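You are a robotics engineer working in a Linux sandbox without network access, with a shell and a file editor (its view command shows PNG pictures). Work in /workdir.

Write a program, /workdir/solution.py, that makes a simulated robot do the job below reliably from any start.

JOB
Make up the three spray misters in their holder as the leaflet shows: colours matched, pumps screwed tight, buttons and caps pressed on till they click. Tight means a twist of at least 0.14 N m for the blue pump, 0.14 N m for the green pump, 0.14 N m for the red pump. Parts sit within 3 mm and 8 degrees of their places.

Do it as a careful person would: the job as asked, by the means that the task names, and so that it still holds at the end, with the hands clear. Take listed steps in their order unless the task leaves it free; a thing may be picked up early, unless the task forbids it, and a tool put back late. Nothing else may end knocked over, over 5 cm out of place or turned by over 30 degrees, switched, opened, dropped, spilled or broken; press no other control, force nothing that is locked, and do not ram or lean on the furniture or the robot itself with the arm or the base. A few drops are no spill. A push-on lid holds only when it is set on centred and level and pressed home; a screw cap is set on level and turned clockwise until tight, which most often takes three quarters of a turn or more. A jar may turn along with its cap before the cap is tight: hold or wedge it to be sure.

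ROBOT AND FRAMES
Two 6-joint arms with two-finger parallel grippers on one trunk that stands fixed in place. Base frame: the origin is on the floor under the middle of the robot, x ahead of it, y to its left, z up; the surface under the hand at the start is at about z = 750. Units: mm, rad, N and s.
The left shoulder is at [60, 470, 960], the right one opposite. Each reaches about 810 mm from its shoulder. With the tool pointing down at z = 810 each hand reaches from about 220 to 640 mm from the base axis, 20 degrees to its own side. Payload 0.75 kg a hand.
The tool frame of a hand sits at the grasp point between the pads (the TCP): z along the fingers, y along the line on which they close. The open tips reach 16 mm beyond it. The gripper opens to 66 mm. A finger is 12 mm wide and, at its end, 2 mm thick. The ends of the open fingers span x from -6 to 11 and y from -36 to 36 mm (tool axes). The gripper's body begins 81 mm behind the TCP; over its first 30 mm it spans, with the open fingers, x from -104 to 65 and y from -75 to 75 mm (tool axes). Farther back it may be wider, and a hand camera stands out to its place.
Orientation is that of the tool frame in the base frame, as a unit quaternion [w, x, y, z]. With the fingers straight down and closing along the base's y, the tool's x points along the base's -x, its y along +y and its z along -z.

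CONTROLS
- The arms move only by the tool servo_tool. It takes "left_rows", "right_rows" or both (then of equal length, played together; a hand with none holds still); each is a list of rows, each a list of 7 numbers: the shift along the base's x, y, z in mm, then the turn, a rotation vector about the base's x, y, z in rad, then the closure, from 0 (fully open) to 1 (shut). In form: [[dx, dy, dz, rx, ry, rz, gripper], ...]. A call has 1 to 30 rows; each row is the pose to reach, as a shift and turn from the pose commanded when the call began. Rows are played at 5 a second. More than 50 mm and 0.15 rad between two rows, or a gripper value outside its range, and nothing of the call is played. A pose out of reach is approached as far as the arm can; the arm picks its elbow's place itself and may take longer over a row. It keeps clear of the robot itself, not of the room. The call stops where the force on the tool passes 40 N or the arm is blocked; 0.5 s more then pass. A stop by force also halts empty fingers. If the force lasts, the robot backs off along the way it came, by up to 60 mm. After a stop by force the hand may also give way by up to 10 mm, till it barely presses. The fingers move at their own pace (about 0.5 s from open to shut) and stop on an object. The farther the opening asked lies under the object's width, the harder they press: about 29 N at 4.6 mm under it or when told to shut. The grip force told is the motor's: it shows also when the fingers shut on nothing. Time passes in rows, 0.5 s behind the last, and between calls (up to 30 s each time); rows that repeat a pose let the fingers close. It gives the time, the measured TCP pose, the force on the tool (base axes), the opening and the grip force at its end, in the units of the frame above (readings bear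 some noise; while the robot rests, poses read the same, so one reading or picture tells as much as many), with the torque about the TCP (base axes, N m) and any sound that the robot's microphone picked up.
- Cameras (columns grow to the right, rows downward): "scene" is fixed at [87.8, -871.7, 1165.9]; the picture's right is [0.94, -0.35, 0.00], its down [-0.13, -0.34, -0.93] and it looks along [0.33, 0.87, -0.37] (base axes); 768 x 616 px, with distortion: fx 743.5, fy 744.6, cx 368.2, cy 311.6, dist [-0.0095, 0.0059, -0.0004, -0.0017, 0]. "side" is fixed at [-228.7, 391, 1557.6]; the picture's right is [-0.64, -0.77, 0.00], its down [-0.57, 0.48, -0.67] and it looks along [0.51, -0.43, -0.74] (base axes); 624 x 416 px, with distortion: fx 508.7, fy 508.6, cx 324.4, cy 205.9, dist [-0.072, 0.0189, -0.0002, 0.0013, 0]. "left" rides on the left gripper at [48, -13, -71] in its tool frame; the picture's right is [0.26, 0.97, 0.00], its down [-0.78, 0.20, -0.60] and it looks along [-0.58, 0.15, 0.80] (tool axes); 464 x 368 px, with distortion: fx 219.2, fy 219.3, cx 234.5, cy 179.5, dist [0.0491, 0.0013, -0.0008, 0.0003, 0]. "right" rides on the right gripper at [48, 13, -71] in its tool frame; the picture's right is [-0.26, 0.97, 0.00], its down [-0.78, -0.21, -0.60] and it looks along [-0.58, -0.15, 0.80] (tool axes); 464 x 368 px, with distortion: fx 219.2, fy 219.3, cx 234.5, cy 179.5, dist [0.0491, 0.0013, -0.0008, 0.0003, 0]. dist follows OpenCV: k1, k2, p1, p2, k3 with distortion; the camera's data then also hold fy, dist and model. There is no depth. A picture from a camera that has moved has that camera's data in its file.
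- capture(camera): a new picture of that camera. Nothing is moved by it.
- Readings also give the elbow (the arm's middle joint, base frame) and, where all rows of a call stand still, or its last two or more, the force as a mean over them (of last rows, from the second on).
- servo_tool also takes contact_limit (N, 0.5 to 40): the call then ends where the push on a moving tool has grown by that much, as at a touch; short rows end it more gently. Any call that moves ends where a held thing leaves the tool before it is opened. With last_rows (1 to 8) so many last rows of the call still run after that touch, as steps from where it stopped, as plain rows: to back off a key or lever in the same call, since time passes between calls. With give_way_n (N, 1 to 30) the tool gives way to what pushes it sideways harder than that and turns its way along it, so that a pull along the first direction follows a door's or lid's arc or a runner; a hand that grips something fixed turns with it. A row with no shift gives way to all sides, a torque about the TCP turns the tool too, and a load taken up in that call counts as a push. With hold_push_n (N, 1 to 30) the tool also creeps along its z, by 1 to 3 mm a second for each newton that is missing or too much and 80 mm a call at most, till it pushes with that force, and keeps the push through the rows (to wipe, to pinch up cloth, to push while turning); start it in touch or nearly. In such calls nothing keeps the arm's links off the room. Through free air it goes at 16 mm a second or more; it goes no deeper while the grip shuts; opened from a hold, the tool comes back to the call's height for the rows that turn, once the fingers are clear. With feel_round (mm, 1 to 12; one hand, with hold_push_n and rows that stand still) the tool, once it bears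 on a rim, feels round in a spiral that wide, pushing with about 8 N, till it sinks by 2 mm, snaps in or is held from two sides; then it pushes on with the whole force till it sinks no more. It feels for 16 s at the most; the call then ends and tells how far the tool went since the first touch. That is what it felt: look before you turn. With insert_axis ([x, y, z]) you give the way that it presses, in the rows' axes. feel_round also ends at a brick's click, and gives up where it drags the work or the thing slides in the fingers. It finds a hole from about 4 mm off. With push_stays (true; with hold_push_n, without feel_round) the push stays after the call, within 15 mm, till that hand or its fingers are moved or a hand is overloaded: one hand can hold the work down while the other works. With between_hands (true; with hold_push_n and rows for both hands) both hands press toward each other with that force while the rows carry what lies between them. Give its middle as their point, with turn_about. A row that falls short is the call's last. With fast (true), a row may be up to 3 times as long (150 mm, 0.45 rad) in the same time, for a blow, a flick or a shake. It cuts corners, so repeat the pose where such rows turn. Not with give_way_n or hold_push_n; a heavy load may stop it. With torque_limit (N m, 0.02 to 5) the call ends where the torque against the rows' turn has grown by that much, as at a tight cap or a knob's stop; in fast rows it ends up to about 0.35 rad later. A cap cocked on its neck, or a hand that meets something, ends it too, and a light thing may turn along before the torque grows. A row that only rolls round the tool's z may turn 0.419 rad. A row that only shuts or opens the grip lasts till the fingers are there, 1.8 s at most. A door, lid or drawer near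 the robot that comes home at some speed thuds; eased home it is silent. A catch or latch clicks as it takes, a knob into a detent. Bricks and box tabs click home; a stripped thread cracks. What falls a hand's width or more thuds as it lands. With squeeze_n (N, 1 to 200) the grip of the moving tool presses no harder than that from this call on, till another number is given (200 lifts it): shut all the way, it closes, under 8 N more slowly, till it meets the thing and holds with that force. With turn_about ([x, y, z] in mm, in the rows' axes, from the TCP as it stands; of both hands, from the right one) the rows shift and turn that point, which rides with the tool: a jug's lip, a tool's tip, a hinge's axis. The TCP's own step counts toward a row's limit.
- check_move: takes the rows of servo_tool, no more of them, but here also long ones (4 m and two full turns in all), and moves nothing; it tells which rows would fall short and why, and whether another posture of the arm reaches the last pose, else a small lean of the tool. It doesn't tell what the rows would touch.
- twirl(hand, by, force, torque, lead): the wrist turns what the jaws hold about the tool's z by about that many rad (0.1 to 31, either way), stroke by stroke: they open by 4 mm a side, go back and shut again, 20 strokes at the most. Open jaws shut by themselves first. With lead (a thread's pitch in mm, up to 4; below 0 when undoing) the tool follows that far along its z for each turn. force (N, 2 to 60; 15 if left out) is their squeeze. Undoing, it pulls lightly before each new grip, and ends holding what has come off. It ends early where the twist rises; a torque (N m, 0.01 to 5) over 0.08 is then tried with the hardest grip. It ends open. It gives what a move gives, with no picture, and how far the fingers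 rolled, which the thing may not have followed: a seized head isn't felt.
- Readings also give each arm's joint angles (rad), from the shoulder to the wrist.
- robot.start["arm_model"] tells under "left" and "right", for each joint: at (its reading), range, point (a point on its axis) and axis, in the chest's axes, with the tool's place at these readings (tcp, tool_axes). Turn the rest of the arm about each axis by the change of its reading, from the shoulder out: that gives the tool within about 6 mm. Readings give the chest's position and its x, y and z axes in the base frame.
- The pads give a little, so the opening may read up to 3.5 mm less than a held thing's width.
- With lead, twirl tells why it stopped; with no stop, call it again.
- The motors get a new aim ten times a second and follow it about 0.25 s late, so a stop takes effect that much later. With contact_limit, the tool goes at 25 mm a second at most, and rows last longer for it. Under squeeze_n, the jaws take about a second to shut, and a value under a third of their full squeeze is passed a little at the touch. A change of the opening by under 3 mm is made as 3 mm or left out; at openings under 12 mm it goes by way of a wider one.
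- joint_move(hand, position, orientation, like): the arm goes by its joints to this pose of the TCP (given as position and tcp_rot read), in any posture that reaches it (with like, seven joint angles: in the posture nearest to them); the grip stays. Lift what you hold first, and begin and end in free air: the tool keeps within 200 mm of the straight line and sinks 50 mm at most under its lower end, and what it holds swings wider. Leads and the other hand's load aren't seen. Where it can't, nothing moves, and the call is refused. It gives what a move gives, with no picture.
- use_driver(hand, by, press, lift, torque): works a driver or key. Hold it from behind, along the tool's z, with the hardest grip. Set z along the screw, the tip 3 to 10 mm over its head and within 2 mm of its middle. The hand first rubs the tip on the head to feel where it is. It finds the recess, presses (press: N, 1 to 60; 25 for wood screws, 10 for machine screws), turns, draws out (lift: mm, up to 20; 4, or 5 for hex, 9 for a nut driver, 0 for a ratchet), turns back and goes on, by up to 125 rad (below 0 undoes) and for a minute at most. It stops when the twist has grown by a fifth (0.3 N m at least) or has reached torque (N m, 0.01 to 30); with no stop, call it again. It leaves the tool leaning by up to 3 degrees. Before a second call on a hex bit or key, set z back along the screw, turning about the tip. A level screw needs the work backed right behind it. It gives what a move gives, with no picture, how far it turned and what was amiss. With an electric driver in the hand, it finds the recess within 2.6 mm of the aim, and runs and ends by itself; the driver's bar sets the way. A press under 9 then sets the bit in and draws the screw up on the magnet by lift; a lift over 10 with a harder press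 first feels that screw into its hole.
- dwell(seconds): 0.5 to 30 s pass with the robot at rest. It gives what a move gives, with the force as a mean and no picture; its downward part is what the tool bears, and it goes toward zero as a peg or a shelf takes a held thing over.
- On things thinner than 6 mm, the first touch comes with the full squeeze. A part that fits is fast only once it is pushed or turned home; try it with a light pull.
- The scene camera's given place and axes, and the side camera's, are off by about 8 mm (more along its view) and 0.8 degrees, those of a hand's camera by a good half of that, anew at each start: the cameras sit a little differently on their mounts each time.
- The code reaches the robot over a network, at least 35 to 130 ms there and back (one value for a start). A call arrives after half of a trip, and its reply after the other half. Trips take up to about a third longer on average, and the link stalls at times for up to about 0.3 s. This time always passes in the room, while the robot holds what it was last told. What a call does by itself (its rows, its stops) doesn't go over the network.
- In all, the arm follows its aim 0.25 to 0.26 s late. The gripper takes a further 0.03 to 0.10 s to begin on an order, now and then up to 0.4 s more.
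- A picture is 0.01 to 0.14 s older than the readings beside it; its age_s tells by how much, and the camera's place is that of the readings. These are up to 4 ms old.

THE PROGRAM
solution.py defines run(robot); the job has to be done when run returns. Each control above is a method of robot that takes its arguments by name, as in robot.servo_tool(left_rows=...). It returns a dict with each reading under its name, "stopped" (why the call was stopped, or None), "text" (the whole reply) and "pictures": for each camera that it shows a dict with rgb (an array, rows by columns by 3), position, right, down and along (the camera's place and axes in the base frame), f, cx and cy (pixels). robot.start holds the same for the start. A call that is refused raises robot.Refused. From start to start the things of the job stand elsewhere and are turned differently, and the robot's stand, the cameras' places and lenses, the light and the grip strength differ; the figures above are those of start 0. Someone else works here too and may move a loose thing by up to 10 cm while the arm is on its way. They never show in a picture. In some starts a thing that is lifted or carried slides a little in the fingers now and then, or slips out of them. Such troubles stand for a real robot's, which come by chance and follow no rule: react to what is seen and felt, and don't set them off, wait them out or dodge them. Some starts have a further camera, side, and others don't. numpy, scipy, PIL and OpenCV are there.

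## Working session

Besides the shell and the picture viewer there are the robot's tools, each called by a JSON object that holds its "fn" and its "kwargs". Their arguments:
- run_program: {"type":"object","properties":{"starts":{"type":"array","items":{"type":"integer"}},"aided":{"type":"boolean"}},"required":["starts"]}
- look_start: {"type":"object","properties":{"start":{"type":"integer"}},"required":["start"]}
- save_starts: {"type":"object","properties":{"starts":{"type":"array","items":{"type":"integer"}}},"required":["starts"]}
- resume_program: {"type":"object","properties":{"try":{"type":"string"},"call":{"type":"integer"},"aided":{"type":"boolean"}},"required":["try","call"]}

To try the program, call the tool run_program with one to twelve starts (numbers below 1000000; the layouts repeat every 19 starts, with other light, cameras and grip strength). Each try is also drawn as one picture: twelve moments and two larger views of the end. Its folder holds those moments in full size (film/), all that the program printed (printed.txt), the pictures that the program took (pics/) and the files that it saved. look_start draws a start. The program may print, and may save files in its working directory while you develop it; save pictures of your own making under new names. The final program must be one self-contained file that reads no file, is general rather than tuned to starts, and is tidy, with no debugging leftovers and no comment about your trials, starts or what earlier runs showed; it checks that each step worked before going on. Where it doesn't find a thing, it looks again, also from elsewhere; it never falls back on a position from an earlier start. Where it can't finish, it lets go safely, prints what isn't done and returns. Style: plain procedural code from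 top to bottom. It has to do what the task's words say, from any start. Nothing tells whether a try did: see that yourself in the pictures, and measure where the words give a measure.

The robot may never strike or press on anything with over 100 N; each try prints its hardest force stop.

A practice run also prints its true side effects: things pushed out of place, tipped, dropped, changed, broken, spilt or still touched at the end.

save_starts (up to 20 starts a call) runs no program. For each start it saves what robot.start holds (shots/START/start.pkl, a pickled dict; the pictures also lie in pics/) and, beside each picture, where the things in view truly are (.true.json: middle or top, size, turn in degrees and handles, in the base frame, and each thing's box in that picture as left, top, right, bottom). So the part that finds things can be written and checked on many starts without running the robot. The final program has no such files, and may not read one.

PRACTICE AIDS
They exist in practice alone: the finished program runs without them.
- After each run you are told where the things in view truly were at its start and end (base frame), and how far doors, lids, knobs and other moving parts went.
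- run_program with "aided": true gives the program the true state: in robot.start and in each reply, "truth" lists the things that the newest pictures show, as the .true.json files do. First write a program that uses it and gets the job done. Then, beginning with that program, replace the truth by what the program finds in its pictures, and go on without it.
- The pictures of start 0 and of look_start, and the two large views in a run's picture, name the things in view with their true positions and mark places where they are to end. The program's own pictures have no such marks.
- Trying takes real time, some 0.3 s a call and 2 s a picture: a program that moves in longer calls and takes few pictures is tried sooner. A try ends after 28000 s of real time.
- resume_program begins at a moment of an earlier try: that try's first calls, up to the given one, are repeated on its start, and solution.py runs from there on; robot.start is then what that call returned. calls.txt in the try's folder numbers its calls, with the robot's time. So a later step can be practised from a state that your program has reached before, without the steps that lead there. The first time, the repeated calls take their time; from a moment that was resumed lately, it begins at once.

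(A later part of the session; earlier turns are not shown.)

```bash
cd /workdir; cat src/c_vis.py src/d_look.py
```

```text
# ---------------------------------------------------------------- outlines
# An outline has a row for each edge point: place, tangent, way to the duller side, picture channel, weight.

def segment(a, b, out, channel, step=4., weight=1., trim=1.5):
    along = unit(b - a)
    n = max(2, round(np.linalg.norm(b - a) / step))
    return np.c_[np.linspace(a + along * trim, b - along * trim, n), np.tile([*along, *out, channel, weight], (n, 1))]


def rectangle(middle, size, sign, channel, step=4.):
    corners = middle + np.array([(-1, -1, 0), (1, -1, 0), (1, 1, 0), (-1, 1, 0)]) * [size[0] / 2, size[1] / 2, 0]
    return [segment(a, b, sign * np.cross(unit(b - a), UP), channel, step, trim=2.5)
            for a, b in zip(corners, np.roll(corners, -1, 0))]


def arc(radius, z, angles, sign, channel, weight=1.):
    out = np.c_[np.cos(angles), np.sin(angles), 0 * angles]
    return np.c_[radius * out + z * UP, np.cross(UP, out), sign * out, np.tile([channel, weight], (len(out), 1))]


def round_about(eye, radius, count):
    """Angles round the z axis, which of them face the eye, and the two at which a drum is grazed."""
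    half = np.arccos(min(1, radius / max(np.hypot(*eye[:2]), 1e-6)))
    angles = (np.arange(count) + .5) / count * 2 * np.pi - np.pi
    return heading(eye) + angles, np.abs(angles) < half, heading(eye) + np.array([-half, half] if half > .3 else [])


def drum_outline(eye, drum, channel, count=24, foot=1., top=1., sides=1., flare=0.):
    radius, z0, z1, chamfer = drum
    angles, near, grazed = round_about(eye, radius, count)
    rim = near != (eye[2] > z1)
    steep = np.cos(angles) * eye[0] + np.sin(angles) * eye[1] - radius + eye[2] - z1 > 0
    edges = [arc(radius, z1 - chamfer, angles[rim & steep], 1, channel, top), arc(radius - chamfer, z1, angles[rim & ~steep], 1, channel, top),
             arc(radius + flare, z0, angles[near != (eye[2] < z0)], 1, channel, foot)]
    for angle in grazed if z1 - z0 > 4 else []:
        out = np.array([np.cos(angle), np.sin(angle), 0])
        edges.append(segment((radius + flare) * out + z0 * UP, radius * out + (z1 - chamfer) * UP, out, channel, 3., sides))
    return edges


def holder_outline(eye):
    top, edges = HOLDER_SIZE[2], []
    for colour, x in POCKET_X.items():
        edges += rectangle([x, POCKET_Y, top], POCKET_SIZE, -1, GREY) + rectangle([x, LABEL_Y, top + .5], LABEL_SIZE, 1, colour)
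    return edges + [e for e in rectangle((top - .5) * UP, HOLDER_SIZE, -1, GREY, 6.) if (e[0, :3] - eye) @ e[0, 6:9] < 0]


def sleeve_outline(eye, colour):
    half, edges = np.array([*BOTTLE_HALF, 0]), [np.zeros((0, 11))]
    for corner in (1, 1, 0), (-1, 1, 0), (-1, -1, 0), (1, -1, 0):
        middle = (half - BOTTLE_CORNER) * corner
        for angle in round_about(eye - middle, BOTTLE_CORNER, 1)[2]:
            out = np.array([np.cos(angle), np.sin(angle), 0])
            if min((out * corner)[:2]) > 0:
                foot = middle + BOTTLE_CORNER * out
                edges.append(segment(foot + SLEEVE[0] * UP, foot + SLEEVE[1] * UP, out, colour, 6., trim=5.))
    for out in np.vstack([np.eye(3)[:2], -np.eye(3)[:2]]):
        face, along = out * half, np.cross(UP, out) * (half - BOTTLE_CORNER)
        if (eye - face) @ out > 8:
            edges += [segment(face - along + z * UP, face + along + z * UP, way * UP, colour, 3., trim=0.)
                      for z, way in zip(SLEEVE, (-1, 1))]
    return edges


def outline(kind, colour, eye, lifted=False):
    """The edges of a thing as seen from this point of its own frame. Off its dark tray, a white part may be the duller side."""
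    drums, white = DRUMS.get(kind), EITHER if lifted else GREY
    if kind == 'holder':
        edges = holder_outline(eye)
    elif kind == 'bottle':
        edges = drum_outline(eye, drums[0], GREY, foot=0, top=.3, sides=0) + (sleeve_outline(eye, colour) if colour in COLOURS else [])
    elif kind == 'ring':
        angles, near, _ = round_about(eye, BORE[kind], 24)
        edges = drum_outline(eye, drums[0], colour, 32) \
            + [arc(BORE[kind], drums[0][2], angles[near], -1, colour), arc(BORE[kind], 2.4, angles[~near], -1, colour)]
    elif kind == 'tube':
        edges = drum_outline(eye, drums[0], white, foot=0, top=0, sides=.3 * lifted) + drum_outline(eye, drums[1], white, foot=0, top=0, sides=.5) \
            + [arc(drums[2][0], drums[2][2], round_about(eye, 0, 24)[0], 1, white if eye[2] > 300 else EITHER, .5)]
    elif kind == 'pump':
        edges = drum_outline(eye, drums[0], colour, 32) + drum_outline(eye, drums[1], colour, foot=0) \
            + drum_outline(eye, drums[2], white, 8, foot=0, top=.5, sides=1.)
    elif kind == 'cap':
        angles, near, _ = round_about(eye, drums[0][0], 24)
        edges = drum_outline(eye, drums[0], white, foot=1. if lifted else .3, sides=1. if lifted else .5, flare=.7) \
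            + [arc(drums[0][0], drums[0][2], angles[near], 1, GREY, .7)]
    else:
        edges = drum_outline(eye, drums[0], white)
    if kind in ('bottle', 'tube'):
        edges.append(arc(BORE[kind], drums[-1][2], round_about(eye, 0, 24)[0], -1, GREY))
    edges = np.vstack(edges)
    return edges[edges[:, 10] > 0]


def solids(kind):
    """What a thing hides, as (radius or half sizes, foot, top)."""
    if kind == 'holder':
        return [((HOLDER_SIZE[0] / 2, HOLDER_SIZE[1] / 2), 0., HOLDER_SIZE[2])]
    if kind == 'rack':
        return [((85., 12.), 0., 95.)]
    if kind == 'bottle':
        return [(BOTTLE_HALF, 0., 86.), (12., 86., 120.)]
    return [(radius - chamfer / 2, foot, top - chamfer / 2) for radius, foot, top, chamfer in DRUMS[kind]]


def hidden(solid, eye, points, grow):
    size, z0, z1 = solid
    ray = points - eye
    ray[np.abs(ray) < 1e-9] = 1e-9
    slabs = [(2, z0, z1)] + ([] if np.isscalar(size) else [(k, -size[k], size[k]) for k in (0, 1)])
    spans = [np.sort([(low - grow - eye[k]) / ray[:, k], (high + grow - eye[k]) / ray[:, k]], 0) for k, low, high in slabs]
    if np.isscalar(size):
        a, b = ray[:, 0] ** 2 + ray[:, 1] ** 2, ray[:, :2] @ eye[:2]
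        root = np.sqrt(np.maximum(b * b - a * (eye[:2] @ eye[:2] - (size + grow) ** 2), 0))
        spans.append([(-b - root) / a, (-b + root) / a])
    enter, leave = np.max(spans, 0)[0], np.min(spans, 0)[1]
    return (enter < leave) & (leave > 0) & (enter < 1)


# ---------------------------------------------------------------- pictures

# A bright side spills over its edge by so many pixels.
GLARE = .14


def pixels(lens, points):
    depth = np.maximum(points[..., 2], 1.)
    x, y = np.clip(points[..., 0] / depth, -2, 2), np.clip(points[..., 1] / depth, -2, 2)
    k1, k2, p1, p2, k3 = map(float, lens['dist'])
    r2 = x * x + y * y
    scale = 1 + r2 * (k1 + r2 * (k2 + r2 * k3))
    return np.stack([lens['f'] * (x * scale + 2 * p1 * x * y + p2 * (r2 + 2 * x * x)) + lens['cx'],
                     lens['fy'] * (y * scale + p1 * (r2 + 2 * y * y) + 2 * p2 * x * y) + lens['cy']], -1)


def sample(image, at):
    at = at.astype(np.float32)
    return cv2.remap(image, at[..., 0], at[..., 1], cv2.INTER_LINEAR, borderMode=cv2.BORDER_REPLICATE)


def channels(rgb):
    """Redness, greenness, blueness and brightness, with the brightest surfaces taken as white."""
    image = rgb.astype(np.float32)
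    spots = cv2.blur(image, (5, 5))[::4, ::4].reshape(-1, 3)
    image *= 200 / np.maximum(np.median(spots[spots.min(1) >= np.percentile(spots.min(1), 90)], 0), 1)
    grey = image.mean(2, keepdims=True)
    return cv2.GaussianBlur(np.concatenate([1.5 * (image - grey), grey], 2), (0, 0), .7)


def blind_spots(hand):
    """The picture's border and what the fingers cover."""
    mask = np.ones(hand.lens['rgb'].shape[:2], np.uint8)
    mask[1:-1, 1:-1] = 0
    face = np.vstack([np.linspace(TIP_A + EDGE_A * 60, TIP_A, 8), np.linspace(TIP_B, TIP_B + EDGE_B * 90, 10)]) + [0, hand.gap / 2, 0]
    for side in -1, 1:
        at = pixels(hand.lens, apply(inv(hand.mount), face * [1, side, 1]))
        far = at[0] + unit(at[0] - at[1]) * 400
        cv2.fillPoly(mask, [np.vstack([at, [at[-1, 0], 900], [far[0], 900], far]).round().astype(np.int32)], 1)
    return cv2.dilate(mask, np.ones((7, 7), np.uint8)).astype(np.float32)


def take_picture(world, hand):
    rgb = listen(world, world.robot.capture(camera=hand.name))['pictures'][hand.name]['rgb']
    return Record(hand=hand, rgb=rgb, image=channels(rgb), blind=blind_spots(hand))


def camera_of(hand):
    return place_of(hand) @ hand.mount


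def in_picture(lens, seen, edges):
    """Where the edges fall, their normals there, and how many pixels they move per mm in the camera's axes."""
    points = apply(seen, edges[:, :3])
    at = pixels(lens, points)
    slope = np.stack([pixels(lens, points + step) - at for step in .01 * np.eye(3)], -1) / .01
    normal = unit(np.einsum('nij,nj->ni', slope, edges[:, 3:6] @ seen[:3, :3].T))[:, ::-1] * [1, -1]
    gain = np.einsum('ni,nij->nj', normal, slope)
    sign = np.sign(np.einsum('nj,nj->n', gain, edges[:, 6:9] @ seen[:3, :3].T))[:, None]
    return at, normal * sign, gain * sign


def find_edges(image, at, normal, channel, reach):
    """How far along its normal each edge is found, and how clearly."""
    steps = np.arange(-reach - 1.5, reach + 1.51, .5)
    rows = np.arange(len(at))
    line = at[:, None] + normal[:, None] * steps[:, None]
    across = (normal[:, ::-1] * [1, -1])[:, None]
    profile = sum(sample(image, line + across * k)[rows, :, np.minimum(channel, GREY).astype(int)] for k in (-1, 0, 1)) / 3
    fall = (profile[:, :-4] - profile[:, 4:]) / 2
    fall = np.where(channel[:, None] == EITHER, np.abs(fall), fall)
    peak = (fall[:, 1:-1] >= fall[:, :-2]) & (fall[:, 1:-1] > fall[:, 2:])
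    score = peak * np.sqrt(np.maximum(fall[:, 1:-1], 0)) * np.exp(-.5 * (steps[3:-3] / reach) ** 2)
    best = score.argmax(1) + 1
    a, b, c = fall[rows, best - 1], fall[rows, best], fall[rows, best + 1]
    found = (score.max(1) > 0) & (b > 2)
    return found * (steps[2:-2][best] + .25 * (a - c) / np.minimum(a - 2 * b + c, -1e-6) - GLARE * (channel != EITHER)), found * b * b / (b * b + 25)


def fit_mount(hand, pictures):
    """Finds where the camera sits on the hand, from the open fingers against the brightest of these pictures."""
    grey = np.percentile([rgb.mean(2) for rgb in pictures], 85, axis=0).astype(np.float32)
    image = cv2.merge([cv2.GaussianBlur(grey, (0, 0), .8)] * 4)
    edges = []
    for side in -1, 1:
        a, b = (TIP_A + [0, OPEN / 2, 0]) * [1, side, 1], (TIP_B + [0, OPEN / 2, 0]) * [1, side, 1]
        edges += [segment(a, a + 40 * EDGE_A * [1, side, 1], [0, -side, 0], GREY, 2.5, trim=2.), segment(a, b, -UP, GREY, 2.5, trim=2.5),
                  segment(b, b + 62 * EDGE_B * [1, side, 1], [0, side, 0], GREY, 3., trim=3.)]
    edges = np.vstack(edges)
    normal = in_picture(hand.lens, inv(hand.mount), edges)[1]
    shifts = np.mgrid[-9:9.1:.75, -9:9.1:.75, -16:16.1:1.].reshape(3, -1).T
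    at = pixels(hand.lens, apply(inv(hand.mount), edges[:, :3]) - shifts[:, None])
    soft = cv2.GaussianBlur(np.log(np.clip(grey, 30, 160)), (0, 0), 2)
    mount = hand.mount @ pose(shifts[(sample(soft, at - normal) - sample(soft, at + normal)).sum(1).argmax()])
    prior = np.diag(1 / np.r_[[4.] * 3, [.005] * 3] ** 2)
    for reach in 5, 4, 3, 2, 2, 2:
        at, normal, gain = in_picture(hand.lens, inv(mount), edges)
        miss, clear = find_edges(image, at, normal, edges[:, 9], reach)
        gain = gain @ mount[:3, :3].T
        J = -np.c_[gain, np.cross(edges[:, :3] - mount[:3, 3], gain)]
        weight = clear * (at[:, 1] < len(grey) - 5) / (1 + (5 * miss / reach) ** 2) / .5 ** 2
        mount = nudged(mount, np.linalg.solve(J.T * weight @ J + prior, J.T * weight @ miss + prior @ between(mount, hand.mount)))
    hand.mount = mount


# ---------------------------------------------------------------- matching outlines to pictures

ON_TRAY = np.array([30., 30., .7, .004, .004, .2])
SLID_ON_TOP = np.array([3., 3., 0., 0., 0., .04])
SLID_IN_HAND = np.array([2., .3, 3., .02, .08, .06])
EDGE_ERROR = np.diag(np.r_[[.15] * 3, [.004] * 3] ** 2)
GOOD_SUPPORT = .55


def root_of(thing):
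    return thing if thing.parent is None else root_of(thing.parent)


def visible_edges(world, view, kind, colour, T, thing=None):
    """The edges of a thing at T that this view can show, and their share of all its edges."""
    camera = camera_of(view.hand)
    eye = camera[:3, 3]
    edges = outline(kind, colour, apply(inv(T), eye), thing is not None and thing.parent is not None)
    if kind == 'bottle' and thing is not None and thing is view.hand.held:
        closing = thing.T[1, :3]
        shape = np.diag([1 + BULGE, 1 + BULGE, 1]) - (SQUASH + BULGE) * np.outer(closing, closing)
        edges[:, :3], edges[:, 3:6] = edges[:, :3] @ shape, unit(edges[:, 3:6] @ shape)
    points = apply(T, edges[:, :3])
    beside = apply(T, edges[:, :3] + 1.2 * edges[:, 6:9])
    seen = apply(inv(camera), points)
    free = (seen[:, 2] > 20) & (sample(view.blind, pixels(view.hand.lens, seen)[None])[0] == 0)
    clear = np.ones(len(edges), bool)
    covers = [(kind, colour, T, -.4)] * (kind not in ('bottle', 'ring'))
    for other in world.things if free.any() else []:
        if other is not thing:
            joined = other.kind == 'holder' or thing is not None and root_of(other) is root_of(thing)
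            covers.append((other.kind, other.colour, place_of(other), -.4 if joined else 1.))
    for other, shade, at, grow in covers:
        if np.linalg.norm(at[:2, 3] - T[:2, 3]) < 260:
            for solid in solids(other):
                free &= ~hidden(solid, apply(inv(at), eye), apply(inv(at), points), grow)
                if kind == 'pump' and other in ('pump', 'ring') and shade == colour:
                    clear &= (edges[:, 9] != colour) | ~hidden(solid, apply(inv(at), eye), apply(inv(at), 2 * beside - eye), 0.)
    return edges[free & clear], edges[free & clear, 10].sum() / max(edges[clear, 10].sum(), 1.)


def contrast(view, at, normal, edges):
    """How well each of many placings of an outline lies on edges of the picture, from -1 to 1."""
    fall = sample(view.image, at - 1.2 * normal) - sample(view.image, at + 1.2 * normal)
    fall = fall[:, np.arange(len(edges)), np.minimum(edges[:, 9], GREY).astype(int)]
    fall = np.where(edges[:, 9] == EITHER, np.abs(fall), fall)
    weight = (sample(view.blind, at) == 0) * edges[:, 10]
    return (np.tanh(fall / 16) * weight).sum(1) / np.maximum(weight.sum(1), .7 * edges[:, 10].sum())


def match(view, T, edges, cov):
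    """Fits edges to the picture, starting from T with this uncertainty.

    Gives the step found, the information and gradient that the picture holds on it, and the share of edges met.
    """
    lens, camera = view.hand.lens, camera_of(view.hand)
    step, shift, reaches = np.zeros(6), np.zeros(2), None
    while reaches != []:
        now = nudged(T, step)
        at, normal, gain = in_picture(lens, inv(camera) @ now, edges)
        gain = gain @ camera[:3, :3].T
        J = np.c_[gain, np.cross(edges[:, :3] @ now[:3, :3].T, gain)]
        if reaches is None:
            spread = np.sqrt(np.percentile(np.einsum('ni,ij,nj->n', J, cov, J), 90)) + .5
            reaches = [8, 8, 6, 4, 3, 2, 2] if spread > 8 and len(edges) > 100 else [4, 4, 3, 2, 2]
            span = min(round(2 * spread), 30)
            shifts = 1.5 * np.mgrid[-span:span + 1, -span:span + 1].reshape(2, -1).T
            few = slice(None, None, len(edges) // 100 + 1)
            score = contrast(view, at[few] + shifts[:, None], normal[few], edges[few])
            shift = shifts[(score - .02 * (shifts ** 2).sum(1) / spread ** 2).argmax()]
        reach = reaches.pop(0)
        miss, clear = find_edges(view.image, at + shift, normal, edges[:, 9], reach)
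        weight = clear * edges[:, 10] / (1 + (4 * miss / reach) ** 2) / (reach / 4) ** 2
        info, pull = J.T * weight @ J, J.T * weight @ (miss + normal @ shift + J @ step)
        step, shift = cov @ np.linalg.solve(np.eye(6) + info @ cov, pull), np.zeros(2)
    return step, info, pull, np.average((clear > .25) & (np.abs(miss) < .9), weights=edges[:, 10])


def picture_error(thing, ray):
    """A held part looks the same in every picture, so each further one tells less of its distance and lean."""
    if root_of(thing).kind != 'hand':
        return EDGE_ERROR
    depth = np.r_[unit(ray) * 14 / GRIP_WIDTH[thing.kind], 0, 0, 0]
    return EDGE_ERROR + (np.outer(depth, depth) + np.diag([0, 0, 0, 1, 1, 1]) * .012 ** 2) * (1 + thing.hits) ** 2


def observe(world, view, thing):
    """Measures one thing in a picture. Its support is left None where too little of it can be seen."""
    T, F = locate(world, thing)
    edges, share = visible_edges(world, view, thing.kind, thing.colour, T, thing)
    thing.support, ray = None, T[:3, 3] - camera_of(view.hand)[:3, 3]
    if len(edges) < 12 or share < (.07 if thing.kind == 'holder' else .3) or np.linalg.norm(ray) > 520:
        return
    tool, G = locate(world, view.hand)
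    F = F - carried(T[:3, 3] - tool[:3, 3]) @ G
    slide = SLID_IN_HAND if root_of(thing).kind == 'hand' else SLID_ON_TOP * (1 if thing.parent is None else .3)
    loose = thing.parent if thing.fast else thing
    cov, slack = F @ world.cov @ F.T, F[:, loose.states] * slide ** 2 @ F[:, loose.states].T
    step, info, pull, thing.support = match(view, T, edges, cov + slack + EDGE_ERROR)
    if thing.support < GOOD_SUPPORT:
        thing.misses += thing.support < .35 and np.linalg.norm(ray) < 400
        return

    def misfit(prior):
        prior = prior + picture_error(thing, ray)
        A = np.eye(6) + info @ prior
        return np.linalg.slogdet(A)[1] - pull @ prior @ np.linalg.solve(A, pull)

    if misfit(cov) > misfit(cov + slack) + 12:
        loosen(world, loose, slide)
        cov, thing.hits = cov + slack, thing.hits * (thing is not view.hand.held)
    gain = world.cov @ F.T @ np.linalg.inv(np.eye(6) + info @ (cov + picture_error(thing, ray)))
    world.cov = world.cov - gain @ info @ F @ world.cov
    world.cov = (world.cov + world.cov.T) / 2
    correct(world, gain @ pull)
    thing.hits, thing.misses = thing.hits + 1, 0


def find_in_hand(world, view):
    """Tries whether the held part has pivoted or slid between the pads. A pose counts by the edges met, less half of those missed."""
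    part, tool = view.hand.held, place_of(view.hand)
    spread = both(tool[:3, :3]) * SLID_IN_HAND * [1, 1, 1.5, 1, .4, 1]
    whole = visible_edges(world, view, part.kind, part.colour, tool @ part.T, part)[0][:, 10].sum()
    best, found = 1.5 * part.support - .5 + .18, None
    for angle in np.radians(np.arange(-30, 31, 3)):
        T = tool @ pose(PAD, rot([0, angle, 0])) @ pose(-PAD) @ part.T
        edges, _ = visible_edges(world, view, part.kind, part.colour, T, part)
        if len(edges) >= 12:
            step, _, _, support = match(view, T, edges, spread @ spread.T + EDGE_ERROR)
            score = (1.5 * support - .5) * min(1, edges[:, 10].sum() / whole) - .2 * abs(angle)
            if score > best and support > GOOD_SUPPORT + .1:
                best, found = score, inv(tool) @ nudged(T, step)
    if found is not None:
        D('PIVOT', nm(part), part.support, best, between(part.T, found) * [1, 1, 1, 57, 57, 57])
        reset(world, part, found, SLID_IN_HAND, view.hand)
        part.hits = 0
        observe(world, view, part)


def study(world, view):
    """Measures all known things in a picture, the most telling first."""
    order = ['holder', 'bottle', 'pump', 'ring', 'tube', 'button', 'cap']
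    for thing in sorted((t for t in world.things if t.kind in order), key=lambda t: order.index(t.kind)):
        observe(world, view, thing)
        if thing is view.hand.held and thing.support is not None and thing.support < .7:
            find_in_hand(world, view)
    return view


def look(world, hand):
    return study(world, take_picture(world, hand))


def seen(thing):
    return thing.support is not None and thing.support >= GOOD_SUPPORT


def gone(things):
    """Whether the last picture shows the place of these things without any of them."""
    supports = [t.support for t in things if t.support is not None]
    return bool(supports) and max(supports) < .3


# ---------------------------------------------------------------- finding things

def spots_on_level(view, z):
    """A point of the level z for every other pixel, as far as the table's working part goes."""
    lens, camera = view.hand.lens, camera_of(view.hand)
    v, u = np.nonzero(view.blind[::2, ::2] == 0)
    rays = np.c_[(2 * u - lens['cx']) / lens['f'], (2 * v - lens['cy']) / lens['fy'], np.ones(len(u))] @ camera[:3, :3].T
    rays = rays[unit(rays)[:, 2] < -.45]
    spots = camera[:3, 3] + rays * (z - camera[2, 3]) / rays[:, 2:]
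    return spots[(spots[:, 0] > 150) & (spots[:, 0] < 720) & (np.abs(spots[:, 1]) < 680)]


def round_guesses(view, kind, colour, foot):
    """The likeliest places of an upright round part whose foot is at this height."""
    lens, camera = view.hand.lens, camera_of(view.hand)
    top = DRUMS[kind][-1][2]
    if camera[2, 3] < foot + top + 30:
        return []
    spots = spots_on_level(view, foot + top)[:32000] - top * UP
    edges = outline(kind, colour, np.array([150., 0., 400.]))
    edges = edges[::len(edges) // 30 + 1]
    ahead = unit((camera[:3, 3] - spots) * [1, 1, 0])
    axes = np.stack([ahead, np.cross(UP, ahead), 0 * ahead + UP], 1) @ camera[:3, :3]
    axes, origins = axes.astype(np.float32), apply(inv(camera), spots).astype(np.float32)[:, None]
    at, along, out = [pixels(lens, origins + points.astype(np.float32) @ axes)
                      for points in (edges[:, :3], edges[:, :3] + .5 * edges[:, 3:6], edges[:, :3] + .5 * edges[:, 6:9])]
    normal = unit(along - at)[..., ::-1] * np.float32([1, -1])
    score = contrast(view, at, normal * np.sign((normal * (out - at)).sum(-1, keepdims=True)), edges) if len(spots) else []
    guesses = []
    while len(guesses) < 5 and len(spots) and score.max() > .35:
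        guesses.append(pose(spots[score.argmax()]))
        score[np.linalg.norm(spots - guesses[-1][:3, 3], axis=1) < 20] = 0
    return guesses


def sleeve_guess(world, view, T):
    """The colour and pose of the bottle whose neck was found at T."""
    best = (0., None, T)
    for colour in COLOURS:
        for yaw in np.radians(np.arange(0, 180, 6)):
            turned = T @ pose(R=rot(yaw * UP))
            edges = np.vstack(sleeve_outline(apply(inv(turned), camera_of(view.hand)[:3, 3]), colour))
            at, normal, _ = in_picture(view.hand.lens, inv(camera_of(view.hand)) @ turned, edges)
            score = contrast(view, at[None], normal[None], edges)[0] if len(edges) else 0
            if score > best[0]:
                best = (score, colour, turned)
    return best[1:]


def holder_guesses(view):
    """Two poses of the holder for each patch of colour that has a label's size."""
    grid = np.stack([*np.meshgrid(np.arange(150, 720, 2.), np.arange(-450, 450, 2.)), np.full((450, 285), TABLE + HOLDER_SIZE[2])], -1)
    at = pixels(view.hand.lens, apply(inv(camera_of(view.hand)), grid))
    level = cv2.blur(sample(view.image, at), (3, 3)) * (sample(view.blind, at) == 0)[..., None]
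    guesses = []
    for colour, x in POCKET_X.items():
        for least in 8, 16:
            patches = ((level[..., colour] > least) & (level[..., :3].argmax(2) == colour)).astype(np.uint8)
            patches = cv2.morphologyEx(patches, cv2.MORPH_CLOSE, np.ones((3, 3), np.uint8))
            for contour in cv2.findContours(patches, cv2.RETR_EXTERNAL, cv2.CHAIN_APPROX_SIMPLE)[0]:
                middle, size, angle = cv2.minAreaRect(2. * contour.astype(np.float32))
                if 55 < max(size) < 92 and 12 < min(size) < 32:
                    for yaw in np.radians(angle + 90 * (size[1] > size[0]) + np.array([0, 180])):
                        guesses.append(pose(grid[0, 0] * [1, 1, 0] + [*middle, TABLE], rot(yaw * UP)) @ pose([-x, -LABEL_Y, 0]))
    return guesses


def candidates(world, view, kind, colour):
    """Unknown things of a kind in this view as (support, colour, pose), the clearest first."""
    foot = dict(holder=TABLE, tube=760.5).get(kind, TRAY)
    if kind == 'holder':
        guesses = [(None, T) for T in holder_guesses(view)]
    elif kind == 'bottle':
        guesses = [sleeve_guess(world, view, T) for T in round_guesses(view, kind, None, foot)]
        guesses = [(c, T) for c, T in guesses if c is not None and colour in (c, None)]
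    else:
        guesses = [(colour, T) for T in round_guesses(view, kind, colour, foot)]
    found = []
    for colour, T in guesses:
        edges, share = visible_edges(world, view, kind, colour, T)
        if share > (.4 if kind in ('holder', 'bottle') else .6):
            spread = [6, 6, 12, .04, .04, .06] if kind == 'holder' else [2, 2, 6, .03, .03, .08]
            step, _, _, support = match(view, T, edges, np.diag(np.square(spread)))
            if support > GOOD_SUPPORT + .1:
                found.append((support, colour, nudged(T, step * [0, 0, 0, 0, 0, 1])))
    return sorted(found, key=lambda f: -f[0])
```

```bash
cd /workdir; cat src/e_move.py src/f_survey.py
```

```text
# ---------------------------------------------------------------- moving the arms

SAFE_HEIGHT = 945.


def solve_joints(hand, T, q, model=true_chain):
    for _ in range(25):
        now, J = model(hand, q)
        change = np.linalg.solve(J[:, :6].T @ J[:, :6] + 1e-6 * np.eye(6), J[:, :6].T @ between(now, T))
        q = q + change * min(1, .4 / max(np.abs(change).max(), 1e-9))
        if np.abs(change).max() < 2e-5:
            return q
    return None


def joints_for(hand, T, margin=.1):
    """The readings at which the tool truly has pose T, or None where that is out of reach or near a joint's end."""
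    def bearings(tool):
        arm = heading(apply(tool, WRIST) - hand.shoulder)
        return np.array([arm, wrapped(heading(tool[:3, 1]) - np.pi / 2 - arm)])

    q = np.array([0, .6, 1.2, 0, 1.2, 0])
    q[[0, 5]] = hand.at[[0, 5]] + np.sign(hand.axes[[0, 5], 2]) * (bearings(T) - bearings(hand.tool))
    q = solve_joints(hand, T, q) if np.linalg.norm(apply(T, WRIST) - hand.shoulder) < hand.span + 25 else None
    if q is None or (q < hand.range[:, 0] + margin * np.array([1, 1, 1.1, 1, 1, 1])).any() \
            or (q > hand.range[:, 1] - margin * np.array([1, .4, 1, 1, 1, 1])).any():
        return None
    return q


def within_reach(hand, T):
    """T, drawn level toward the shoulder as far as needed."""
    inward = unit((hand.shoulder - apply(T, WRIST)) * [1, 1, 0])
    for distance in np.arange(0, 400, 6.):
        near = nudged(T, np.r_[distance * inward, 0, 0, 0])
        if joints_for(hand, near) is not None:
            return near
    return place_of(hand)


def listen(world, reply):
    world.clicks += bool(re.search(r'heard:.*(snap|click)', reply['text']))
    return reply


def after_call(world, reply):
    world.reply = listen(world, reply)
    for hand in world.hands:
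        take_readings(world, hand, reply)
    return reply


def play_of(hand, q):
    """How far friction lets each joint stay behind its command."""
    return np.array([.003, 2.7e-5 * abs(chain(hand, q)[1][2, 1]), .003, .002, .003, .002])


def check_hold(world, hand):
    part = hand.held
    if part is not None and hand.gap < GRIP_WIDTH[part.kind] - 7:
        hand.held = None
        lose_track(world, part, 'it has left the fingers', place_of(hand) @ part.T)


def lose_track(world, part, why, last=None):
    world.hint = (place_of(part) if last is None else last)[:3, 3]
    forget(world, part)
    raise Setback(why)


def line(A, B, shift=25., turn=.2):
    step = between(A, B)
    count = int(max(np.linalg.norm(step[:3]) / shift, np.linalg.norm(step[3:]) / turn)) + 1
    return [nudged(A, step * k / count) for k in range(1, count + 1)]


def bent(hand, T):
    """The command T, drawn in where it would stretch the arm."""
    arm = apply(T, WRIST) - hand.shoulder
    share = np.sqrt(max(hand.span ** 2 - arm[2] ** 2, 0)) / np.hypot(*arm[:2])
    return nudged(T, np.r_[arm[:2] * min(0, share - 1), 0, 0, 0, 0])


def send(world, hand, poses, **options):
    """Commands these poses, one a row, with more rows where two lie far apart."""
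    hand.parked = False
    poses = [bent(hand, T) for T in poses]
    poses = [T for A, B in zip([hand.sent] + poses, poses) for T in line(A, B, 48., .145)]
    for first in range(0, len(poses), 30):
        batch = poses[first:first + 30]
        rows = np.round([[*between(hand.sent, T), hand.closure] for T in batch], 5).tolist()
        reply = after_call(world, world.robot.servo_tool(**{hand.name + '_rows': rows}, **options))
        short = 'out of reach' in reply['text']
        hand.sent = chain(hand, hand.q)[0] if reply['stopped'] or short else batch[-1]
        if short and not reply['stopped']:
            position, orientation, like = (reply[f'{hand.name}_{key}'] for key in ('position', 'tcp_rot', 'joint angles'))
            after_call(world, world.robot.joint_move(hand=hand.name, position=position, orientation=orientation, like=like))
        check_hold(world, hand)
        if reply['stopped'] or short:
            raise Setback(reply['stopped'] or 'the arm has fallen short')


def lag_of(hand):
    aim = solve_joints(hand, hand.sent, hand.q, chain)
    return np.zeros(6) if aim is None else aim - hand.q


def follow(world, hand, path):
    """Runs through joint readings, each joint commanded beyond its aim by the lag it has when it moves that way."""
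    before, last, lag, way = hand.q, hand.q, lag_of(hand), np.zeros(6)
    poses = []
    for q in path:
        moves = np.abs(q - last) > 1e-3
        way, last = np.where(moves, np.sign(q - last), way), np.where(moves, q, last)
        lag = np.where(moves, hand.sag + way * play_of(hand, q), lag)
        poses.append(chain(hand, np.clip(q + lag, hand.range[:, 0] + .01, hand.range[:, 1] - .005))[0])
    send(world, hand, poses + poses[-1:])
    lag, play = lag_of(hand), play_of(hand, hand.q)
    hand.sag += .6 * np.where(np.abs(hand.q - before) > .02, np.clip(lag - way * play - hand.sag, -.015, .015), 0)
    hand.way = way[0] or hand.way


def paced(hand, corners, speed):
    """Rows along straight lines in joint space, starting and ending gently."""
    corners = np.array([hand.q, *corners])
    fine = np.vstack([np.linspace(a, b, 3 + int(np.abs(b - a).max() / .08))[:-1] for a, b in zip(corners, corners[1:])] + [corners[-1]])
    poses = [chain(hand, q)[0] for q in fine]
    steps = np.array([between(a, b) for a, b in zip(poses, poses[1:])])
    along = np.r_[0, np.cumsum(np.maximum(np.linalg.norm(steps[:, :3], axis=1) / speed, np.linalg.norm(steps[:, 3:], axis=1) / .11))]
    marks = [0.]
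    while marks[-1] < along[-1] - 1e-9:
        marks.append(min(along[-1], marks[-1] + min(1, .4 + .5 * marks[-1], .25 + .45 * (along[-1] - marks[-1]))))
    return np.transpose([np.interp(marks[1:] or [0.], along, joint) for joint in fine.T])


def joints_along(hand, poses):
    return [joints_for(hand, T if joints_for(hand, T, .05) is not None else within_reach(hand, T), .05) for T in poses]


def move(world, hand, T, speed=20.):
    """Goes straight to T."""
    corners = [q for q in joints_along(hand, line(place_of(hand), T)) if q is not None]
    follow(world, hand, paced(hand, corners, speed))


def limited(v, most):
    return v * min(1, most / max(np.linalg.norm(v), 1e-9))


def step(world, hand, miss, rise, turn, lever):
    """One short shift up or down that also works off a level miss. While the lifting joints keep their way, they obey closely."""
    outward = apply(place_of(hand), PAD) - hand.shoulder
    across = unit(np.cross(hand.axes[0], outward))
    miss, turn = limited(miss * [1, 1, 0], 15), limited(turn, .08)
    aside = miss @ across
    along = miss - aside * across
    shift = along * (.45 if np.linalg.norm(along) < 1 else .75) + rise * UP - np.cross(turn, lever)
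    if abs(aside) > .35:
        slack = 0 if np.sign(aside) == hand.way else .003 * np.hypot(*outward[:2])
        hand.way = np.sign(aside)
        shift += (.8 * aside + hand.way * slack) * across
    send(world, hand, [nudged(hand.sent, np.r_[shift, turn])] * 2)


def haul(world, hand, A, B):
    """Goes from A to B against a steady drag: the command keeps its lead and adds to it. At the end the lead is let off."""
    way = between(A, B)
    length = np.linalg.norm(way[:3])
    for _ in range(16):
        gone_by = between(A, place_of(hand))[:3]
        done, force = gone_by @ way[:3] / length, np.linalg.norm(hand.force)
        ahead = min(length, done + (10 if force < 18 else 5))
        aim = joints_for(hand, raised(nudged(A, way * ahead / length), np.clip(gone_by[2], -4, 7) + 3 * (hand.force[2] > 8)), 0.)
        D('   haul', round(done, 1), between(A, place_of(hand)) * [1, 1, 1, 57, 57, 57], hand.force, between(chain(hand, hand.q)[0], hand.sent)[:3])
        if done > length - 5 or aim is None or force > 28:
            break
        try:
            send(world, hand, [chain(hand, aim + lag_of(hand))[0]] * 2)
        except (Setback, world.robot.Refused):
            break
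    send(world, hand, line(hand.sent, chain(hand, hand.q + hand.sag)[0], 12.))


def travel(world, hand, T):
    """Goes to T over the top of everything on the table, once the other hand is out of the way."""
    for other in world.hands:
        if other is not hand and not other.parked:
            park(world, other)
    fly(world, hand, T)


def fly(world, hand, T):
    here, hand.rub = place_of(hand), 9.
    hang = 16. if hand.held is None else np.linalg.norm(hand.held.T[:3, 3])
    height = (SAFE_HEIGHT if hang < 60 else SAFE_HEIGHT - 45) + hang
    high_here, high_there = (raised(A, max(0, height - A[2, 3])) for A in (here, T))
    poses = line(here, high_here) + [high_there] + line(high_there, T)
    follow(world, hand, paced(hand, [q for q in joints_along(hand, poses) if q is not None], 36.))


def park(world, hand):
    fly(world, hand, hand_pose([280, hand.shoulder[1] * .95, 1030], 0.))
    hand.parked = True


def set_fingers(world, hand, gap, squeeze=200.):
    hand.closure = float(np.clip(1 - gap / OPEN, 0, 1))
    send(world, hand, [hand.sent] * (3 if squeeze == 200 else 7), squeeze_n=squeeze)


# ---------------------------------------------------------------- surveying and searching

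COLOURED = ('bottle', 'ring', 'pump')
# Where a hand looks from: x, y toward its own side, azimuth, tilt.
OUTLOOKS = [(300, 130, -.6, 0), (300, 370, 0, 0), (440, 420, .3, -.2), (440, 200, -.5, -.2), (380, 40, -1., .15)]
GRID = np.stack(np.broadcast_arrays(*np.mgrid[100:720:5., -450:450:5.], TABLE), -1)


def known(world, kind, colour=None):
    return [t for t in world.things if t.kind == kind and colour in (None, t.colour)]


def near_any(point, spots):
    return any(np.linalg.norm((point - spot)[:2]) < 190 for spot in spots)


def add_found(world, view, kind, colour, spread, spots=None):
    """Takes the new things of a kind that this view shows near these spots into the filter."""
    for support, colour, T in candidates(world, view, kind, colour):
        taken = any(t.kind == kind and (kind == 'holder' or colour is not None and t.colour == colour)
                    or t.kind in DRUMS and np.linalg.norm((place_of(t) - T)[:2, 3]) < 18 for t in world.things)
        if not taken and (spots is None or near_any(T[:3, 3], spots)):
            thing = new_thing(world, kind, colour, T, spread)
            observe(world, view, thing)
            if not seen(thing) or sum(np.linalg.norm((place_of(t) - thing.T)[:2, 3]) < 13 for t in known(world, kind)) > 1:
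                forget(world, thing)


def find_missing(world, view, kinds, spots=None):
    for kind in kinds:
        for colour in COLOURS if kind in ('ring', 'pump') else [None]:
            if len(known(world, kind, colour)) < (1 if kind == 'holder' or colour is not None else 3):
                add_found(world, view, kind, colour, ON_TRAY * ([1, 1, 0, 0, 0, 1] if kind == 'holder' else 1), spots)


def forget_ghosts(world, misses):
    """Forgets the loose things that were missed that often, and those that are known twice."""
    for thing in sorted(world.things, key=lambda t: t.hits):
        twins = [t for t in known(world, thing.kind) if np.linalg.norm(place_of(t)[:3, 3] - place_of(thing)[:3, 3]) < 13]
        if thing.parent is None and thing is not world.holder and (thing.misses >= misses(thing) or len(twins) > 1):
            forget(world, thing)


def outlook_poses(hand):
    side = np.sign(hand.shoulder[1])
    return [hand_pose([x, side * y, 1020], side * azimuth, tilt) for x, y, azimuth, tilt in OUTLOOKS]


def table_shades(world, view):
    """The brightness of the table's level at each point of the grid that this view shows."""
    camera = camera_of(view.hand)
    at = pixels(view.hand.lens, apply(inv(camera), GRID))
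    unseen = sample(view.blind, at) > 0
    for thing in known(world, 'holder'):
        back = inv(place_of(thing))
        unseen |= hidden(solids('holder')[0], apply(back, camera[:3, 3]), apply(back, GRID.reshape(-1, 3)), 3.).reshape(unseen.shape)
    return np.where(unseen, np.nan, sample(view.image, at)[..., GREY])


def survey(world, hand, marker, kinds):
    """Looks over the table from this hand's side; that also tells how its camera sits and how its readings err.

    The markers, which are easy to see, show where the tray with the other kinds is.
    """
    shots = []
    for T in outlook_poses(hand):
        travel(world, hand, nudged(T, np.r_[world.chance.uniform(-15, 15, 2) * world.attempt, 0, 0, 0, 0]))
        shots.append((world.reply, take_picture(world, hand)))
    fit_mount(hand, [view.rgb for _, view in shots])
    spots = None
    for wanted in [marker], [marker] + kinds:
        for reply, view in shots:
            take_readings(world, hand, reply)
            view.blind = blind_spots(hand)
            study(world, view)
            find_missing(world, view, ['holder'])
            find_missing(world, view, wanted, spots)
            forget_ghosts(world, lambda thing: max(thing.hits, 1))
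            if spots is not None:
                world.shades.append(table_shades(world, view))
        if not known(world, marker):
            raise Setback(f'no {marker} is to be seen')
        spots = [np.median([place_of(t)[:3, 3] for t in known(world, marker)], 0)]
        forget_ghosts(world, lambda thing: 0 if thing.kind == marker and not near_any(thing.T[:3, 3], spots) else 9)
    world.trays.update({kind: spots[0] for kind in wanted})


def add_rack(world):
    places = [place_of(tube)[:3, 3] for tube in known(world, 'tube')]
    if len(places) > 1:
        a, b = max(((a, b) for a in places for b in places), key=lambda ends: np.linalg.norm(ends[0] - ends[1]))
        new_thing(world, 'rack', None, pose([*(a + b)[:2] / 2, TRAY], rot(heading(b - a) * UP)), np.zeros(6))


def nearest_hand(world, point):
    return min(world.hands, key=lambda hand: np.linalg.norm((point - hand.shoulder)[:2]))


def search_poses(world, spots):
    """Poses to look from: round each of these spots, then all over the table."""
    for spot in spots:
        hand = nearest_hand(world, spot)
        for turn in 0., .9, -.9:
            azimuth = heading(spot - hand.shoulder) + turn
            yield hand, hand_pose([spot[0] - 40 * np.cos(azimuth), spot[1] - 40 * np.sin(azimuth), SAFE_HEIGHT + 10], azimuth)
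    for hand in world.hands:
        for T in outlook_poses(hand):
            yield hand, T


def view_from(world, hand, T):
    hand.closure = 0. if hand.held is None else hand.closure
    travel(world, hand, T)
    return look(world, hand)


def loose_part(world, kind, colour):
    """A part that is still to be fitted, seen from two places. It is looked for where it was last, on its tray, then all over."""
    colour, tray = colour if kind in COLOURED else None, world.trays[kind]
    spots = [world.hint] * (world.hint is not None) + [tray + [dx, 0, 0] for dx in ((60, 0) if kind in ('bottle', 'tube') else (-50, 30))]
    poses = search_poses(world, spots)
    while True:
        forget_ghosts(world, lambda thing: 1 if thing.kind == kind else 2)
        parts = [t for t in known(world, kind, colour) if t.parent is None and t.hits > 1]
        if parts:
            return max(parts, key=lambda t: t.hits)
        hand, T = next(poses, (None, None))
        if hand is None:
            raise Setback('it is not to be found')
        add_found(world, view_from(world, hand, T), kind, colour, ON_TRAY * [1, 1, 3.5, 1, 1, 1], spots[:-2] + [tray])


def spot_holder(world, view):
    """Looks for the holder all over this picture; what stands in it goes along."""
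    holder = world.holder
    others, world.things = world.things, [t for t in world.things if root_of(t) is not holder]
    found = candidates(world, view, 'holder', None)
    world.things = others
    if found:
        reset(world, holder, found[0][2], ON_TRAY * [.3, .3, 0, 0, 0, .4], None)
        study(world, view)
    return bool(found) and seen(holder)


def find_holder(world, view):
    """Finds the holder anew where this view does not show it as expected."""
    poses = search_poses(world, [place_of(world.holder)[:3, 3]])
    while not (seen(world.holder) or spot_holder(world, view)):
        hand, T = next(poses, (None, None))
        if hand is None:
            raise Setback('the holder is not to be found')
        view = view_from(world, hand, T)
```

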